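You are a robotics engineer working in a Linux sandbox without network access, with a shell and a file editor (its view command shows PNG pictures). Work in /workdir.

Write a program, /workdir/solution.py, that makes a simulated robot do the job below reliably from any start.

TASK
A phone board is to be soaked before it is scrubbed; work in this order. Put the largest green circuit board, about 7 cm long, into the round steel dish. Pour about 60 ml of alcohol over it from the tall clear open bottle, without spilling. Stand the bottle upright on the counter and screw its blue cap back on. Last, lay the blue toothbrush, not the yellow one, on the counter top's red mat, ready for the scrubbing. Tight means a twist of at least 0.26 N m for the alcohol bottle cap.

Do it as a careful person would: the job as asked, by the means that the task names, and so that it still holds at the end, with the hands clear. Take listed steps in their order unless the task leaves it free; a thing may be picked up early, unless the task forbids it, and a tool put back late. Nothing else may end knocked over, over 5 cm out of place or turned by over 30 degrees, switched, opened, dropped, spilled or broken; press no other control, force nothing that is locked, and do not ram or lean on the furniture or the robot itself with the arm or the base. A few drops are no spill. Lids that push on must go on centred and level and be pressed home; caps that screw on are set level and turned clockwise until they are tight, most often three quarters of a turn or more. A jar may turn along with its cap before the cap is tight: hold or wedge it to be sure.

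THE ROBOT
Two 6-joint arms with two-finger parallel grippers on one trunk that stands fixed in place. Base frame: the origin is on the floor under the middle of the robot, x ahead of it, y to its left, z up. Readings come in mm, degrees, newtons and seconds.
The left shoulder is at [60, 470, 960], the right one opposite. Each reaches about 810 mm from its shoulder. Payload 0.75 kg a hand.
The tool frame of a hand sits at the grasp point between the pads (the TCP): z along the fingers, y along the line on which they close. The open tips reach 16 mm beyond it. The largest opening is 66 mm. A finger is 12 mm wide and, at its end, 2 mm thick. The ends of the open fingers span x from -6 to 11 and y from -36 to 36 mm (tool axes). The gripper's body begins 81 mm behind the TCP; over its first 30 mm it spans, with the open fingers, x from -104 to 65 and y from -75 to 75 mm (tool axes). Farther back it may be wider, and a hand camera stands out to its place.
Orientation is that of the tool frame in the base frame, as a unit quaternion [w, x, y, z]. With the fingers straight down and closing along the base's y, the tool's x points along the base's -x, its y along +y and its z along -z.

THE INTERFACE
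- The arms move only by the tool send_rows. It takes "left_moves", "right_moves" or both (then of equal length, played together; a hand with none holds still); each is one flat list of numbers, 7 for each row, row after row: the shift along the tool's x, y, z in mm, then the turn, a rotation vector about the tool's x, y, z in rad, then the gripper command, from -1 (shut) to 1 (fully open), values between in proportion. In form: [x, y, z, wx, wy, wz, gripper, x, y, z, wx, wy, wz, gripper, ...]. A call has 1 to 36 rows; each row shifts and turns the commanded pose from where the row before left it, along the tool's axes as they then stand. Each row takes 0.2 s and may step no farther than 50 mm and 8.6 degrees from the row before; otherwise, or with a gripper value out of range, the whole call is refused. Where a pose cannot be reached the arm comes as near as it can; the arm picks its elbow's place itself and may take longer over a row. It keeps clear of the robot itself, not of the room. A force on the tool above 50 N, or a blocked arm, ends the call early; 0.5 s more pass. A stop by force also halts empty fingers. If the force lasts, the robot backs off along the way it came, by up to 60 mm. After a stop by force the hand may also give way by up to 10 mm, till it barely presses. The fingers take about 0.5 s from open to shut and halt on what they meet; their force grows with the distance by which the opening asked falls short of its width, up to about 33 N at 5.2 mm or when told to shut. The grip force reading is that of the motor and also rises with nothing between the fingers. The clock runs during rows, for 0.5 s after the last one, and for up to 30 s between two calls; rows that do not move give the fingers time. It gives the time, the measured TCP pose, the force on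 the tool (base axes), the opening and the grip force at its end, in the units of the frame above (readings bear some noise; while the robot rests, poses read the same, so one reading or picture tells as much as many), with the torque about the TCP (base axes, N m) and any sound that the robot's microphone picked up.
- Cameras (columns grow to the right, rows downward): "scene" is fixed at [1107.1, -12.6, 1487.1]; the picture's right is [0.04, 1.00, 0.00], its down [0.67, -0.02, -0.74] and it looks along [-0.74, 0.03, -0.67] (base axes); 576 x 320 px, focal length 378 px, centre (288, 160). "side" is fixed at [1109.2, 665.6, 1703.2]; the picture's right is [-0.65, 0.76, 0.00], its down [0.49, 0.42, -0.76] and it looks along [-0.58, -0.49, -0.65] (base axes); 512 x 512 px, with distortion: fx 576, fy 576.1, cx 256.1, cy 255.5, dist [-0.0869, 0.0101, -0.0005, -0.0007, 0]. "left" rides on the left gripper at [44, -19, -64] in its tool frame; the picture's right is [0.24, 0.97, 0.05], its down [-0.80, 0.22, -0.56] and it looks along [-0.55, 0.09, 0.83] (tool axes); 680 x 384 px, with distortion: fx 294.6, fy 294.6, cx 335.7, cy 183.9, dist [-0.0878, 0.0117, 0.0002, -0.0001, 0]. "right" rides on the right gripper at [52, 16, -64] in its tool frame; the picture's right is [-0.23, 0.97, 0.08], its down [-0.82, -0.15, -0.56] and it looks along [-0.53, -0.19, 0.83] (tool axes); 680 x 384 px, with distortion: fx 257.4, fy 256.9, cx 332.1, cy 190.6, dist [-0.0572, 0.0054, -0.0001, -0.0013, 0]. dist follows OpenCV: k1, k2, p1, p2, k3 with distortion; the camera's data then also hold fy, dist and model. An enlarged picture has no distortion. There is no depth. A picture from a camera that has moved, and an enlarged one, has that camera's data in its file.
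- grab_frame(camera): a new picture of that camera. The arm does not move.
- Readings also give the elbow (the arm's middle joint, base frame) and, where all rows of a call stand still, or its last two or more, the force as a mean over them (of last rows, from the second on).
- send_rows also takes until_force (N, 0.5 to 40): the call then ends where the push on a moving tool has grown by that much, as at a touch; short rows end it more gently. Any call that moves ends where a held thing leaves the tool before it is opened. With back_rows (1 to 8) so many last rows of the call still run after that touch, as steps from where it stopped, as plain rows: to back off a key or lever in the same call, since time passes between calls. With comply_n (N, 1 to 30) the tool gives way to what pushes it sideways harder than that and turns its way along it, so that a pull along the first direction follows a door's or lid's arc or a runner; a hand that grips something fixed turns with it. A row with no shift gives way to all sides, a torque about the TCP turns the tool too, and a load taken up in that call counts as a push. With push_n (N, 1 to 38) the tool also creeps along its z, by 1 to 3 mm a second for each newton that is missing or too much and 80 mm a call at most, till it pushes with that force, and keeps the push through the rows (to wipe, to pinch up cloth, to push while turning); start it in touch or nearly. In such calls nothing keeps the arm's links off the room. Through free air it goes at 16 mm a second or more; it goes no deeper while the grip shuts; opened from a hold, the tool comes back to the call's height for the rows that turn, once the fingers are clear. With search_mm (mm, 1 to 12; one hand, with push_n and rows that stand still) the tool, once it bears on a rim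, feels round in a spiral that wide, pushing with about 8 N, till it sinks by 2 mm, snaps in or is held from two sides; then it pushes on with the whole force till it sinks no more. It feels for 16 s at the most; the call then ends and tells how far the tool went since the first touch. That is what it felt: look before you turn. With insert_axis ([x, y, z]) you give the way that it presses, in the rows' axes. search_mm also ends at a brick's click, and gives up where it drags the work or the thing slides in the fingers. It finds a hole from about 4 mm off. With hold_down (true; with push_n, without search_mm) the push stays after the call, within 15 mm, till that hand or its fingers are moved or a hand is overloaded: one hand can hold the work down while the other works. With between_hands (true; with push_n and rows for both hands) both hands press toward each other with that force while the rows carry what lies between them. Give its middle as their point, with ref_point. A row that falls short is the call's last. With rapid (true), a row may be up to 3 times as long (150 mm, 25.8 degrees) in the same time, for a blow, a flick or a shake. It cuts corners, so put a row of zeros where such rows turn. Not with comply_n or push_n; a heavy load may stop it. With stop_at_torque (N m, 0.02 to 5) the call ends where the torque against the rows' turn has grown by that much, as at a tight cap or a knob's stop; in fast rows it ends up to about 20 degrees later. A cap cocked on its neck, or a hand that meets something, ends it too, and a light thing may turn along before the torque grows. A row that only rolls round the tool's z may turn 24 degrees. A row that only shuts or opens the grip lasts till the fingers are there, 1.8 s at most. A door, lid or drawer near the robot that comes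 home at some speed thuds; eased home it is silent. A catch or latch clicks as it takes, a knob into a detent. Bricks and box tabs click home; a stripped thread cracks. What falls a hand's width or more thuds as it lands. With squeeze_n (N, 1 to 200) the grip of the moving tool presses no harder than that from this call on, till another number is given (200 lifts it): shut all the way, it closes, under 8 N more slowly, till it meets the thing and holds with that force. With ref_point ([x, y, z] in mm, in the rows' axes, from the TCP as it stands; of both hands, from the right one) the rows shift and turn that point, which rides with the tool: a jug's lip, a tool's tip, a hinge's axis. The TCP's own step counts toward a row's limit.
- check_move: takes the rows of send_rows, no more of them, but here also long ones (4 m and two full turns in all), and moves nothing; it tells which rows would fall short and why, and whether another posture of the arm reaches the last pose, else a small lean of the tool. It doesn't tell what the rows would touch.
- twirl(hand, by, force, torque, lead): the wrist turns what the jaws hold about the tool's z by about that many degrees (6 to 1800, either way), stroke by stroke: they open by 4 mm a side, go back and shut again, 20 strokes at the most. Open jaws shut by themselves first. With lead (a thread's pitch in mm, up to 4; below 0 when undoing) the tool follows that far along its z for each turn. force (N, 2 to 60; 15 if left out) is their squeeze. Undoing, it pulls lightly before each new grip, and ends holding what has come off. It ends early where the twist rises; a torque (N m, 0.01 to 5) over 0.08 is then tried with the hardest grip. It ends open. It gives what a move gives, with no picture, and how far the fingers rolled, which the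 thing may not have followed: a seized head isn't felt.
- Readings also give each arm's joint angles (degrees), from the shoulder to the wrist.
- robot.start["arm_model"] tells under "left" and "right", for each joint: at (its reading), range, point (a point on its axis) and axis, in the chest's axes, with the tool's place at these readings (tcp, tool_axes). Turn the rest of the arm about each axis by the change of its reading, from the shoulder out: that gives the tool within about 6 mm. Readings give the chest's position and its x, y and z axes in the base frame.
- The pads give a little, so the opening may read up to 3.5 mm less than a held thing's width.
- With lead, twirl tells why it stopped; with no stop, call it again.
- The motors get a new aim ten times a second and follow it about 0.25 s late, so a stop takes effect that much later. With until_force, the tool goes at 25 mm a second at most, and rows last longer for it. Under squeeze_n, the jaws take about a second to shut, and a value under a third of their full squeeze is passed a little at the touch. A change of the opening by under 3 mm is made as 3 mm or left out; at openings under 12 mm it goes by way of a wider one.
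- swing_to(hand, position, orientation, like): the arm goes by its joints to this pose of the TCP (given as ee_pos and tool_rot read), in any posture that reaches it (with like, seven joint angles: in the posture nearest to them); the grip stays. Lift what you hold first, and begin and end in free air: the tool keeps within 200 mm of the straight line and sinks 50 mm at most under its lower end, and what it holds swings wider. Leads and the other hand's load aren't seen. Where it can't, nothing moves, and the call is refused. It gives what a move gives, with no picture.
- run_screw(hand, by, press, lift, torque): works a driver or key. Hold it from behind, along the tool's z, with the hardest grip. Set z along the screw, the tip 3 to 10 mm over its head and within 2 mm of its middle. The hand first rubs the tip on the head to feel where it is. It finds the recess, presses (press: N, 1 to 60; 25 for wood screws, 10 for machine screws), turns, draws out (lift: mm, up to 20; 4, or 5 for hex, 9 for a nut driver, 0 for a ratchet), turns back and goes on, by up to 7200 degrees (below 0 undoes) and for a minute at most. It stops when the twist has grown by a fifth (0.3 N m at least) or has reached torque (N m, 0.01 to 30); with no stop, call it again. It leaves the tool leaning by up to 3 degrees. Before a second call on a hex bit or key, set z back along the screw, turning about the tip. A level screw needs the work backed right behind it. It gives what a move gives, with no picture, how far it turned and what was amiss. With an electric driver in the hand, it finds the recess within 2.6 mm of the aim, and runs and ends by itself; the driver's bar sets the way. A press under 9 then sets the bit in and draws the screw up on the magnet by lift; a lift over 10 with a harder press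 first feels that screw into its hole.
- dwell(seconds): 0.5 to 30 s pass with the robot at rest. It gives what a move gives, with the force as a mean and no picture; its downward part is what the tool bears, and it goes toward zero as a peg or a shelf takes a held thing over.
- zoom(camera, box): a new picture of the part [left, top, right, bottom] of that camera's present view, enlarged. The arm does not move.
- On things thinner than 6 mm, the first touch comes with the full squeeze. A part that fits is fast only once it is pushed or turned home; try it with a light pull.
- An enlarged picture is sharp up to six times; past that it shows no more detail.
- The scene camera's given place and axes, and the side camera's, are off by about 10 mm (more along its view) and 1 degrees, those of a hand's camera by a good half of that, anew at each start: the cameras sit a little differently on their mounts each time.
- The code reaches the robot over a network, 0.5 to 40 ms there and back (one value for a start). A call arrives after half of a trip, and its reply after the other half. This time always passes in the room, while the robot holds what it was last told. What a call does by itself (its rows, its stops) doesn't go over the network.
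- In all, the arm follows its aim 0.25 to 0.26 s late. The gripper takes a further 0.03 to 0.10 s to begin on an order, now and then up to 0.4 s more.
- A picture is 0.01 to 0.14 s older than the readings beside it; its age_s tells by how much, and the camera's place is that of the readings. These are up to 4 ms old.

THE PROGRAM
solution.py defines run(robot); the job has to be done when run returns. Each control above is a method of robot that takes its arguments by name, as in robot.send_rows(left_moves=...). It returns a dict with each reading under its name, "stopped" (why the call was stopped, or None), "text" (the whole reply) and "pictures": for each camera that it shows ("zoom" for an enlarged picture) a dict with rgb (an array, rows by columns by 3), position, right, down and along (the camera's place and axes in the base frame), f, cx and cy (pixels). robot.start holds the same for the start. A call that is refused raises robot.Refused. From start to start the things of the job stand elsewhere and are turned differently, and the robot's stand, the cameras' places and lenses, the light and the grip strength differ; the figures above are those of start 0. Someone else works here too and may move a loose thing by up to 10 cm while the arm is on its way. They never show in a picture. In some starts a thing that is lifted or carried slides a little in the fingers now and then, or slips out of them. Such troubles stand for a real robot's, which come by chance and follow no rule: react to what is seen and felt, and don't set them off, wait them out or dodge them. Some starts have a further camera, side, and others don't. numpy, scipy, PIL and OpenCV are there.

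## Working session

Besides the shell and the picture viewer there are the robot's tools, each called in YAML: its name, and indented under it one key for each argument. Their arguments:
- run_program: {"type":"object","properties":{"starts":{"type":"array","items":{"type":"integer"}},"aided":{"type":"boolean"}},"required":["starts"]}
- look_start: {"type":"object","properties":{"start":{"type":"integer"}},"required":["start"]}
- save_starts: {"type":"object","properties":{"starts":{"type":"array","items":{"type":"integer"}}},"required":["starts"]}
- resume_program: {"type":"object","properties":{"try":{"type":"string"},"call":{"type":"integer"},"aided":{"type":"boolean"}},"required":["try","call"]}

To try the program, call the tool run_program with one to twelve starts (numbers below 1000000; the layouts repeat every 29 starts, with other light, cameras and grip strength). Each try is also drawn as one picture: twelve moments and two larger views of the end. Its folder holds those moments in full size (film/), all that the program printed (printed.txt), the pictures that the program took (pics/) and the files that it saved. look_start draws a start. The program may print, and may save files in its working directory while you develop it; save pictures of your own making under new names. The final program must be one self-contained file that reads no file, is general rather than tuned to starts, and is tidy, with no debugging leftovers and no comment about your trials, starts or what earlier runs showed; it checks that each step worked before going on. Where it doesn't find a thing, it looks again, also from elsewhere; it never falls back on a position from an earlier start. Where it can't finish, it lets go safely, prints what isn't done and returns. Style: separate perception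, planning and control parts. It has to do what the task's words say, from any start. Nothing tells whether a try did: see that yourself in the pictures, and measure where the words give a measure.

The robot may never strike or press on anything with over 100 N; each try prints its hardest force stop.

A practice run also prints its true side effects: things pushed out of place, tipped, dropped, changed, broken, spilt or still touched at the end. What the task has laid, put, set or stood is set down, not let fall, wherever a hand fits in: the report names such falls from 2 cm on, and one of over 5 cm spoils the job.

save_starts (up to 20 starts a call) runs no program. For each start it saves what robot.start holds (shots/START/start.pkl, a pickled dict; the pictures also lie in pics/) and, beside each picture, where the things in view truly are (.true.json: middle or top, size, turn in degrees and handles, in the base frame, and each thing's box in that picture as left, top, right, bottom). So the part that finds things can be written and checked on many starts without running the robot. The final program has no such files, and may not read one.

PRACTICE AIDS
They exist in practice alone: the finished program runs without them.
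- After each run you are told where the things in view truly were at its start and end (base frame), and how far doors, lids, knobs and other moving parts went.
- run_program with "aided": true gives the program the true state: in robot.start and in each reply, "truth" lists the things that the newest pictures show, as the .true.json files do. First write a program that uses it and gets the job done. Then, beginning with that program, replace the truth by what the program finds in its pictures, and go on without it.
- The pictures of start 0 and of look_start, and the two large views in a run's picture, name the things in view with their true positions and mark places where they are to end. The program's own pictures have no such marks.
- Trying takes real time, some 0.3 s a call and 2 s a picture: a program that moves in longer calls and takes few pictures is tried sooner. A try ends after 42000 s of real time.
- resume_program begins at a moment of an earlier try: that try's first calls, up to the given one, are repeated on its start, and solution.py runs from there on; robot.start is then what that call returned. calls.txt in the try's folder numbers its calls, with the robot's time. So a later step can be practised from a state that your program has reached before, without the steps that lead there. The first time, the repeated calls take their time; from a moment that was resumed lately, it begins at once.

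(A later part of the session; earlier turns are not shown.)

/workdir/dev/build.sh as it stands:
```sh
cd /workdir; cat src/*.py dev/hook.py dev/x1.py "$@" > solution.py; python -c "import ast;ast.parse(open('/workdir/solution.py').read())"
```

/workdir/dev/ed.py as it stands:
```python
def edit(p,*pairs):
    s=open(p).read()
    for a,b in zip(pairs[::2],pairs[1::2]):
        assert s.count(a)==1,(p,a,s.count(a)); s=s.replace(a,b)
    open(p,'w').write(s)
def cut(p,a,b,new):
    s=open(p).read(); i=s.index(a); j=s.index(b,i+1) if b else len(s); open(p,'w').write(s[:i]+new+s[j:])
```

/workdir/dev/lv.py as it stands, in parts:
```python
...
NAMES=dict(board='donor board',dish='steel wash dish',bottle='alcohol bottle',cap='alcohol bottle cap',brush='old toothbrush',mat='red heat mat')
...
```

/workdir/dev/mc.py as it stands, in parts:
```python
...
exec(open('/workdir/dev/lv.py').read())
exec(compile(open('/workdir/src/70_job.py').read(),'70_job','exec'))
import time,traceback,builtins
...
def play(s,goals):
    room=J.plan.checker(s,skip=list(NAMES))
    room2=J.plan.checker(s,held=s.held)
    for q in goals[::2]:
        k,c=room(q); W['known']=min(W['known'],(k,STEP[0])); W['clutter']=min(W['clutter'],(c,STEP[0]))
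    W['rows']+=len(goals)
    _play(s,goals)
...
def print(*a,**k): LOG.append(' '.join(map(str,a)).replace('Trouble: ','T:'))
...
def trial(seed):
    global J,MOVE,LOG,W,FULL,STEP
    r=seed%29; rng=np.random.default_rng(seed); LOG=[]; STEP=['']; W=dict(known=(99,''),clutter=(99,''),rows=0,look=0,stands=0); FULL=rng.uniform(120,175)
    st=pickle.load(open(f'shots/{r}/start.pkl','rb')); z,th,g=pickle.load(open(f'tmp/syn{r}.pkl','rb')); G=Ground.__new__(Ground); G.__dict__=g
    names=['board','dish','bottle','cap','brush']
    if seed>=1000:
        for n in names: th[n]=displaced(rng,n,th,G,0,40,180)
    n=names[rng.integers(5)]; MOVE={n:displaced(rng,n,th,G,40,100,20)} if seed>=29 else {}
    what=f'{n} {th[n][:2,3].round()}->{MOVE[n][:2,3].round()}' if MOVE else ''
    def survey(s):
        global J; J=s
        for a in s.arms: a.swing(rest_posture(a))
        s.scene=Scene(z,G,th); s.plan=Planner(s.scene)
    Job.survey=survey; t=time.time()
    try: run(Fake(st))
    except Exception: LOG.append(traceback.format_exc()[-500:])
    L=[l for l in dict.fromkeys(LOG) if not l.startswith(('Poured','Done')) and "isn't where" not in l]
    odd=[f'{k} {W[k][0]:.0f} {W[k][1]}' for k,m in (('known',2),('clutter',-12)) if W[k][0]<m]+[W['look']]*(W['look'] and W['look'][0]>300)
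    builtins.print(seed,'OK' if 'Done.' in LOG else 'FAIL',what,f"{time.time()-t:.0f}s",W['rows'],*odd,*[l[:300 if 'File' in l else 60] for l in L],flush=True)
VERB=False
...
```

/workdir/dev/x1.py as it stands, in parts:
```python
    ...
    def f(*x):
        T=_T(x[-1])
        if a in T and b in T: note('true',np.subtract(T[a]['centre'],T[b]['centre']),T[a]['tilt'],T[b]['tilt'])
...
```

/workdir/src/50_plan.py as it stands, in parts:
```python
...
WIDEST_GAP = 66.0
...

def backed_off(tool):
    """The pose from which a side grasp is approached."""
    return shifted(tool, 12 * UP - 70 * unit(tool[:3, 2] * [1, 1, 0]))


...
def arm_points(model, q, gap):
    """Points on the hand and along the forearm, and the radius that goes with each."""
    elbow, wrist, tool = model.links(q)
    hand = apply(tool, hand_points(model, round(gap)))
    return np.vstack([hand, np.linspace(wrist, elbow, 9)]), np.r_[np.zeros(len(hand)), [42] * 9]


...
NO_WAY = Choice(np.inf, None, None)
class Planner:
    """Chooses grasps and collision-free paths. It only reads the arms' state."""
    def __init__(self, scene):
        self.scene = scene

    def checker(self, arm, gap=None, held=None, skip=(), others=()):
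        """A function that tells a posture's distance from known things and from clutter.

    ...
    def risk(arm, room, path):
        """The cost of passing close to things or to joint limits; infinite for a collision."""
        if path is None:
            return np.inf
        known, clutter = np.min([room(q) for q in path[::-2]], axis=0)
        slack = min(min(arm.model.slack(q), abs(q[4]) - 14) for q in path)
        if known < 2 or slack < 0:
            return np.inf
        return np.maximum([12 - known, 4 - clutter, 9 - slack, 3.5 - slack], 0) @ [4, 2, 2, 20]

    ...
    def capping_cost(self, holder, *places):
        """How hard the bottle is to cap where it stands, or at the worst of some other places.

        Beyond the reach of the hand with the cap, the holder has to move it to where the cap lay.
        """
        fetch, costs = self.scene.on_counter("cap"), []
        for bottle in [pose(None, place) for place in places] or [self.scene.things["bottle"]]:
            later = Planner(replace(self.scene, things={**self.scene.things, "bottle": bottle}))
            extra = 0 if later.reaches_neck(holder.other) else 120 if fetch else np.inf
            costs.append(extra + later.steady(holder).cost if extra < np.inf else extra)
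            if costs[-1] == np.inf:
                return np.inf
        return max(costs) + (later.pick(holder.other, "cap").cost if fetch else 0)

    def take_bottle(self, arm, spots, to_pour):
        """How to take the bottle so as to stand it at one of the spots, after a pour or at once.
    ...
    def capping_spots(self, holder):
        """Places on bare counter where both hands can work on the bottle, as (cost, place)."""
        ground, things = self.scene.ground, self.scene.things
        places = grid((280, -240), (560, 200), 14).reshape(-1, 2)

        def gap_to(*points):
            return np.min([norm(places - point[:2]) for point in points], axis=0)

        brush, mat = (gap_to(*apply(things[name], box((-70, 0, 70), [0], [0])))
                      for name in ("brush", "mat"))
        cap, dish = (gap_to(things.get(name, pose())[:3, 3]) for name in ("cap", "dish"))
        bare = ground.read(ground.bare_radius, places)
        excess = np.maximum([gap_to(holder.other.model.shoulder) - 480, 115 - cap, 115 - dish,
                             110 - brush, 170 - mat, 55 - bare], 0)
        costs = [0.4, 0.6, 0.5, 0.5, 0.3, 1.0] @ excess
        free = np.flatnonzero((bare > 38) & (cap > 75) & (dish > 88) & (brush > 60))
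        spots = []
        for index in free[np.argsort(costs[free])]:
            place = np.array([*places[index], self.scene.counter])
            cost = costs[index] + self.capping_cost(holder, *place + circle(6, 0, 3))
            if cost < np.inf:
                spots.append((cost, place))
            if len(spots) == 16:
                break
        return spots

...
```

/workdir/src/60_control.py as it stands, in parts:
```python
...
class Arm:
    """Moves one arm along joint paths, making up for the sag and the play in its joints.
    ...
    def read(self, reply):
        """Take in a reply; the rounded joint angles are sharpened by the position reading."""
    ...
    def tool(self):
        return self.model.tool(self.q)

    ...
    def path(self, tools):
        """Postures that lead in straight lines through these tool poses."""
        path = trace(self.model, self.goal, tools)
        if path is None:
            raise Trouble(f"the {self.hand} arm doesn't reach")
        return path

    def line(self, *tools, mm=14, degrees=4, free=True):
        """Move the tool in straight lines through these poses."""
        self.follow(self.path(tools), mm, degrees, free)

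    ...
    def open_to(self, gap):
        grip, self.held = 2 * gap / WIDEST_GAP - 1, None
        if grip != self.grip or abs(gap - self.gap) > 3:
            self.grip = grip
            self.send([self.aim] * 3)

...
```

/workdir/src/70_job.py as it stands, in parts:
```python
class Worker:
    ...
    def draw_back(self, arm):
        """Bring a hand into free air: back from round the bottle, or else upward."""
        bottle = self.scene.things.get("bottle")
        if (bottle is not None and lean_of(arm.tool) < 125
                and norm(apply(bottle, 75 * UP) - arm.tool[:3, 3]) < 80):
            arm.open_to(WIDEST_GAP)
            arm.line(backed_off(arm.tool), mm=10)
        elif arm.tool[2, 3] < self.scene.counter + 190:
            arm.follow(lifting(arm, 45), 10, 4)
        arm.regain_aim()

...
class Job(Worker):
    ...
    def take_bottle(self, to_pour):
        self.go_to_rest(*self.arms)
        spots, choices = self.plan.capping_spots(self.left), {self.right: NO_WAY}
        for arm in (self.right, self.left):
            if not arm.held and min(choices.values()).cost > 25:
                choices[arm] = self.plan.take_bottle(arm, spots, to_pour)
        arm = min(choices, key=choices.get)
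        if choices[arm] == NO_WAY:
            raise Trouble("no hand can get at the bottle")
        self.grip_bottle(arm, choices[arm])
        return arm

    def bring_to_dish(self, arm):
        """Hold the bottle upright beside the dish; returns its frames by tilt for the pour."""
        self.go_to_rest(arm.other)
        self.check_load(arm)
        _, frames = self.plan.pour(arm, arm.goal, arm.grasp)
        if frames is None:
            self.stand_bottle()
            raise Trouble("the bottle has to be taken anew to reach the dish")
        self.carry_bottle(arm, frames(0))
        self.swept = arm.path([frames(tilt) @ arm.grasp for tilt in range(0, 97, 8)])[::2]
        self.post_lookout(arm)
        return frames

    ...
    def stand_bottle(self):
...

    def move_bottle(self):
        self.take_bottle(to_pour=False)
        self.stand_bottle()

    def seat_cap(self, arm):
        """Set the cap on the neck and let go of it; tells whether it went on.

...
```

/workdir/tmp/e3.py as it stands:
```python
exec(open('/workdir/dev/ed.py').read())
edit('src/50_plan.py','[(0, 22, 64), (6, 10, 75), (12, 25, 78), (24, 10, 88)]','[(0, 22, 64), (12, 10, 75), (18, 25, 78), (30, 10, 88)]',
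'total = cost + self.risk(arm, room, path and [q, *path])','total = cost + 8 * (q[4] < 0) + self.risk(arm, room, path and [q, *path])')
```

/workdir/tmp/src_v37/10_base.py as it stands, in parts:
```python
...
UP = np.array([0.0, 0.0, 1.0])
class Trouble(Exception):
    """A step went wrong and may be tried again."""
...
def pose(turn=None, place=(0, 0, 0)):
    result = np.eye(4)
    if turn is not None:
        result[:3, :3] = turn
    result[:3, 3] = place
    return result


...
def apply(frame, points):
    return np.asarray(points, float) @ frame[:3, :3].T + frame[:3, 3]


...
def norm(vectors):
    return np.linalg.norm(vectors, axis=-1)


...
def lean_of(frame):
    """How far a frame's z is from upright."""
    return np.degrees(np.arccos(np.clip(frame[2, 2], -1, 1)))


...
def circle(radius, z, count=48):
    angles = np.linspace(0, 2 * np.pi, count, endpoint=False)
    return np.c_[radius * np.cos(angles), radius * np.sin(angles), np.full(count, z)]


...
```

```bash
cd /workdir && export OMP_NUM_THREADS=1; cat > tmp/q.py <<'E'
__name__='x'; exec(open('dev/mc.py').read())
_n=note
def note(tag,*a):
    _n(tag,*a)
    if tag in('stand','TROUBLE','step') and W['stands']<9: builtins.print(tag,a[:1],{k:v[:2,3].round() for k,v in J.scene.things.items() if k in('bottle','cap')} if a[0]!='survey' else '',a[1] if tag=='stand' else '')
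_c=Planner.capping_spots
def cs(s,h):
    r=_c(s,h)
    if W['stands']<9: builtins.print([(int(c),*p[:2].astype(int).tolist()) for c,p in r])
    return r
Planner.capping_spots=cs
ATTEMPTS=2
trial(44)
E
python tmp/q.py
```

```text
step ('survey',)  
step ('put_board_in_dish',) {'bottle': array([ 489., -159.]), 'cap': array([ 421., -173.])} 
step ('pour_alcohol',) {'bottle': array([ 489., -159.]), 'cap': array([ 421., -173.])} 
[(193, 476, -100), (186, 490, -86), (127, 476, -114), (199, 490, -100), (188, 476, -86), (187, 476, -72), (214, 490, -114), (190, 504, -100), (185, 490, -72), (208, 504, -114), (183, 504, -86), (213, 518, -114), (195, 518, -100), (189, 476, -58), (186, 504, -72), (186, 490, -58)]
stand (132.61992794432723,) {'bottle': array([ 489., -159.]), 'cap': array([ 421., -173.])} 16
stand (130.7382611278668,) {'bottle': array([ 489., -159.]), 'cap': array([ 421., -173.])} 16
step ('stand_bottle',) {'cap': array([ 421., -173.])} 
[(194, 476, -100), (186, 490, -86), (128, 476, -114), (200, 490, -100), (190, 476, -86), (188, 476, -72), (216, 490, -114), (191, 504, -100), (185, 490, -72), (209, 504, -114), (185, 504, -86), (214, 518, -114), (197, 518, -100), (190, 476, -58), (187, 504, -72), (187, 490, -58)]
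stand (131.95365041198738,) {'cap': array([ 421., -173.])} 16
step ('screw_cap_on',) {'cap': array([ 421., -173.]), 'bottle': array([ 476., -114.])} 
[(193, 476, -100), (186, 490, -86), (127, 476, -114), (199, 490, -100), (188, 476, -86), (187, 476, -72), (214, 490, -114), (190, 504, -100), (185, 490, -72), (208, 504, -114), (183, 504, -86), (213, 518, -114), (195, 518, -100), (189, 476, -58), (186, 504, -72), (186, 490, -58)]
stand (127.52212706626744,) {'cap': array([ 421., -173.]), 'bottle': array([ 476., -114.])} 16
[(194, 476, -100), (186, 490, -86), (128, 476, -114), (200, 490, -100), (190, 476, -86), (188, 476, -72), (216, 490, -114), (191, 504, -100), (185, 490, -72), (209, 504, -114), (185, 504, -86), (214, 518, -114), (197, 518, -100), (190, 476, -58), (187, 504, -72), (187, 490, -58)]
stand (128.7762108165473,) {'cap': array([ 421., -173.])} 16
TROUBLE ("the left hand can't get at the bottle",) {'bottle': array([ 476., -114.])} 
[(193, 476, -100), (186, 490, -86), (127, 476, -114), (199, 490, -100), (188, 476, -86), (187, 476, -72), (214, 490, -114), (190, 504, -100), (185, 490, -72), (208, 504, -114), (183, 504, -86), (213, 518, -114), (195, 518, -100), (189, 476, -58), (186, 504, -72), (186, 490, -58)]
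stand (127.52212706626743,) {'bottle': array([ 476., -114.]), 'cap': array([ 421., -173.])} 16
[(194, 476, -100), (186, 490, -86), (128, 476, -114), (200, 490, -100), (190, 476, -86), (188, 476, -72), (216, 490, -114), (191, 504, -100), (185, 490, -72), (209, 504, -114), (185, 504, -86), (214, 518, -114), (197, 518, -100), (190, 476, -58), (187, 504, -72), (187, 490, -58)]
stand (128.7762108165473,) {'cap': array([ 421., -173.])} 16
TROUBLE ("the left hand can't get at the bottle",) {'bottle': array([ 476., -114.])} 
44 FAIL brush [ 472. -413.]->[ 425. -398.] 25s 867 T:the left hand can't get at the bottle. Not done: screw its cap on; lay the blue toothbrush on the m
```

```bash
cd /workdir && export OMP_NUM_THREADS=1; cat > tmp/e.py <<'E'
exec(open('dev/ed.py').read())
edit('src/50_plan.py','else 120 if fetch','else 70 if fetch',
'self.capping_cost(holder, *place + circle(6, 0, 3))','self.capping_cost(holder, place, *place + circle(6, 0, 3))',
'''        self.scene = scene

    def checker''','''        self.scene = scene
        self.shunned = [np.zeros(3)]    # places where the bottle proved to stand badly

    def checker''',
'''        free = np.flatnonzero((bare > 38) & (cap > 75) & (dish > 88) & (brush > 60))
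''','''        free = np.flatnonzero((bare > 38) & (cap > 75) & (dish > 88) & (brush > 60)
                              & (gap_to(*self.shunned) > 20))
''')
edit('src/70_job.py','''        if choices[arm] == NO_WAY:
            raise Trouble("no hand can get at the bottle")
''','''        if choices[arm] == NO_WAY:
            if to_pour:
                self.move_bottle()
            raise Trouble("neither hand could work with the bottle where it stood")
''',
'''    def move_bottle(self):
        self.take_bottle(to_pour=False)
        self.stand_bottle()

''','',
'''    def bring_to_dish(''','''    def move_bottle(self):
        self.plan.shunned.append(self.scene.things["bottle"][:3, 3])
        self.take_bottle(to_pour=False)
        self.stand_bottle()

    def bring_to_dish(''')
edit('dev/mc.py',"W['known']=min(W['known'],(k,STEP[0])); W['clutter']=min(W['clutter'],(c,STEP[0]))","W['known']=min(W['known'],(k,who)); W['clutter']=min(W['clutter'],(c,who))",
"    room2=J.plan.checker(s,held=s.held)\n","    who=s.hand+':'+'>'.join([f.name for f in traceback.extract_stack() if f.filename=='70_job'][-3:])\n",
"    builtins.print(seed,","    if not(L or [o for o in odd if isinstance(o,str)]): builtins.print(seed,end=' ',flush=True); return\n    builtins.print('\\n',seed,")
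E
python tmp/e.py; (timeout 570 python dev/mc.py 44 46 102 61 105 $(seq 1001 2 1129) > tmp/o1.txt 2>&1 &  timeout 570 python dev/mc.py $(seq 1000 2 1130) > tmp/o2.txt 2>&1; wait); cat tmp/o1.txt tmp/o2.txt | cut -c1-300
```

```text
44 
 46 OK dish [452. 136.]->[524. 184.] 11s 912 known -27 right:recover>free_hands>draw_back T:neither hand could work with the bottle where it stood.
102 
 61 OK cap [ 358. -105.]->[ 357. -171.] 22s 770 clutter -19 left:grip_bottle>come_to>go

 105 OK brush [ 573. -284.]->[ 582. -212.] 13s 759 known 1 right:attempt>stand_bottle>put_down
1001 1003 1005 1007 1009 1011 1013 
 1015 FAIL dish [525.  -1.]->[522. -80.] 1s 207 T:the left hand can't get at the dish. Not done: put the board into the dish; pour the alcohol over
1017 1019 1021 1023 1025 1027 1029 1031 1033 1035 1037 1039 1041 1043 1045 1047 1049 1051 1053 1055 1057 
 1059 OK board [465. 259.]->[560. 263.] 16s 807 clutter -26 left:attempt>put_board_in_dish>pick_up
1061 1063 1065 1067 
 1069 OK dish [488.  55.]->[492. 134.] 11s 912 T:neither hand could work with the bottle where it stood.
1071 1073 1075 1077 1079 1081 1083 1000 1002 1004 1006 1008 1010 1012 1014 1016 1018 1020 1022 1024 1026 1028 
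 1030 OK bottle [ 494. -157.]->[ 531. -191.] 20s 858 known -7 left:leave_bottle>let_go>draw_back
1032 1034 1036 1038 1040 1042 
 1044 OK board [480. 323.]->[539. 285.] 9s 760 [dish 13 pts]
1046 1048 1050 1052 1054 1056 1058 1060 1062 1064 1066 1068 1070 1072 1074 1076 1078 1080 1082 1084 1086 
 1088 OK dish [403. -27.]->[414.  27.] 15s 830 known 1 left:grip_bottle>come_to>go
```

```bash
cd /workdir && export OMP_NUM_THREADS=1; cat > tmp/e.py <<'E'
exec(open('dev/ed.py').read())
edit('src/50_plan.py','def backed_off(tool):','def backed_off(tool, distance=70):','12 * UP - 70 * unit','12 * UP - distance * unit')
edit('src/70_job.py','''        bottle = self.scene.things.get("bottle")
        if (bottle is not None and lean_of(arm.tool) < 125
                and norm(apply(bottle, 75 * UP) - arm.tool[:3, 3]) < 80):
            arm.open_to(WIDEST_GAP)
            arm.line(backed_off(arm.tool), mm=10)
''','''        aside = norm((self.scene.things.get("bottle", pose()) - arm.tool)[:2, 3])
        if lean_of(arm.tool) < 125 and aside < 66:
            arm.open_to(WIDEST_GAP)
            arm.line(backed_off(arm.tool, 72 - aside), mm=10)
''')
E
python tmp/e.py; cat > tmp/q.py <<'E'
__name__='x'; exec(open('dev/mc.py').read())
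_p2=Arm.play
def play2(s,goals):
    room=J.plan.checker(s,skip=list(NAMES)); r=np.array([room(q) for q in goals]); G=J.scene.ground
    for j,m in ((0,2),(1,-12)):
      if r[:,j].min()<m:
        q=goals[r[:,j].argmin()]; P,rad=arm_points(s.model,q,s.gap); c=np.maximum(G.read(G.clutter_distance,P),P[:,2]-J.scene.counter-112)-rad
        if j==0: c=np.maximum(P[:,0]-202,P[:,2]-872)-rad
        builtins.print(j,s.hand,r[:,j].min().round(),s.model.tool(q)[:3,3],P[c.argmin()],rad[c.argmin()],c.min().round(),s.other.tool[:3,3],J.scene.counter)
    _p2(s,goals)
Arm.play=play2
for s in (1030,61,105,1059): trial(s)
E
python tmp/q.py
```

```text
0 left -7.0 [415.9  -86.57 863.31] [236.89  -4.85 898.  ] 42.0 -7.0 [ 340. -400.  855.] 780.0
0 left -3.0 [419.82 -88.44 861.31] [240.81  -6.73 896.02] 42.0 -3.0 [ 340. -400.  855.] 780.0
0 left -5.0 [417.67 -87.37 863.31] [238.66  -5.65 898.  ] 42.0 -5.0 [ 340. -400. 1090.] 780.0

 1030 OK bottle [ 494. -157.]->[ 531. -191.] 21s 856 known -7 left:grip_bottle>come_to>go
1 left -19.0 [380.55  32.78 857.31] [513.26 178.07 892.  ] 42.0 -19.0 [ 340. -400.  849.] 774.0
1 left -15.0 [377.66  29.54 855.32] [510.37 174.84 890.  ] 42.0 -15.0 [ 340. -400.  849.] 774.0
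1 left -17.0 [379.24  31.35 857.31] [511.95 176.64 892.  ] 42.0 -17.0 [ 340. -400. 1090.] 774.0
1 left -15.0 [381.52  41.02 869.23] [514.9  183.15 913.22] 42.0 -15.0 [ 340. -400. 1090.] 774.0

 61 OK cap [ 358. -105.]->[ 357. -171.] 22s 768 clutter -19 left:grip_bottle>come_to>go
0 right 1.0 [395.21 -70.15 840.5 ] [ 234.85 -162.73  915.31] 42.0 1.0 [ 340.  400. 1090.] 782.0

 105 OK brush [ 573. -284.]->[ 582. -212.] 13s 757 known 1 right:attempt>stand_bottle>put_down
1 left -14.0 [560.14 292.54 852.  ] [615.75 287.31 878.  ] 0.0 -14.0 [ 340. -400. 1090.] 780.0
1 left -17.0 [560.14 292.54 802.  ] [642.37 282.25 875.  ] 0.0 -17.0 [ 340. -400. 1090.] 780.0
1 left -26.0 [560.14 292.54 793.  ] [642.37 282.25 866.  ] 0.0 -26.0 [ 340. -400. 1090.] 780.0
1 left -24.0 [560.14 292.54 795.  ] [642.37 282.24 868.  ] 0.0 -24.0 [ 340. -400. 1090.] 780.0
1 left -19.0 [560.17 292.53 800.12] [642.4  282.24 873.12] 0.0 -19.0 [ 340. -400. 1090.] 780.0

 1059 OK board [465. 259.]->[560. 263.] 17s 807 clutter -26 left:attempt>put_board_in_dish>pick_up
```

```bash
cd /workdir && python - <<'E'
exec(open('dev/ed.py').read())
edit('src/50_plan.py','for q in path[::-2]]','for q in [path[0], *path[:0:-2]]]')
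E
sh dev/build.sh && echo ok
```

```text
ok
```

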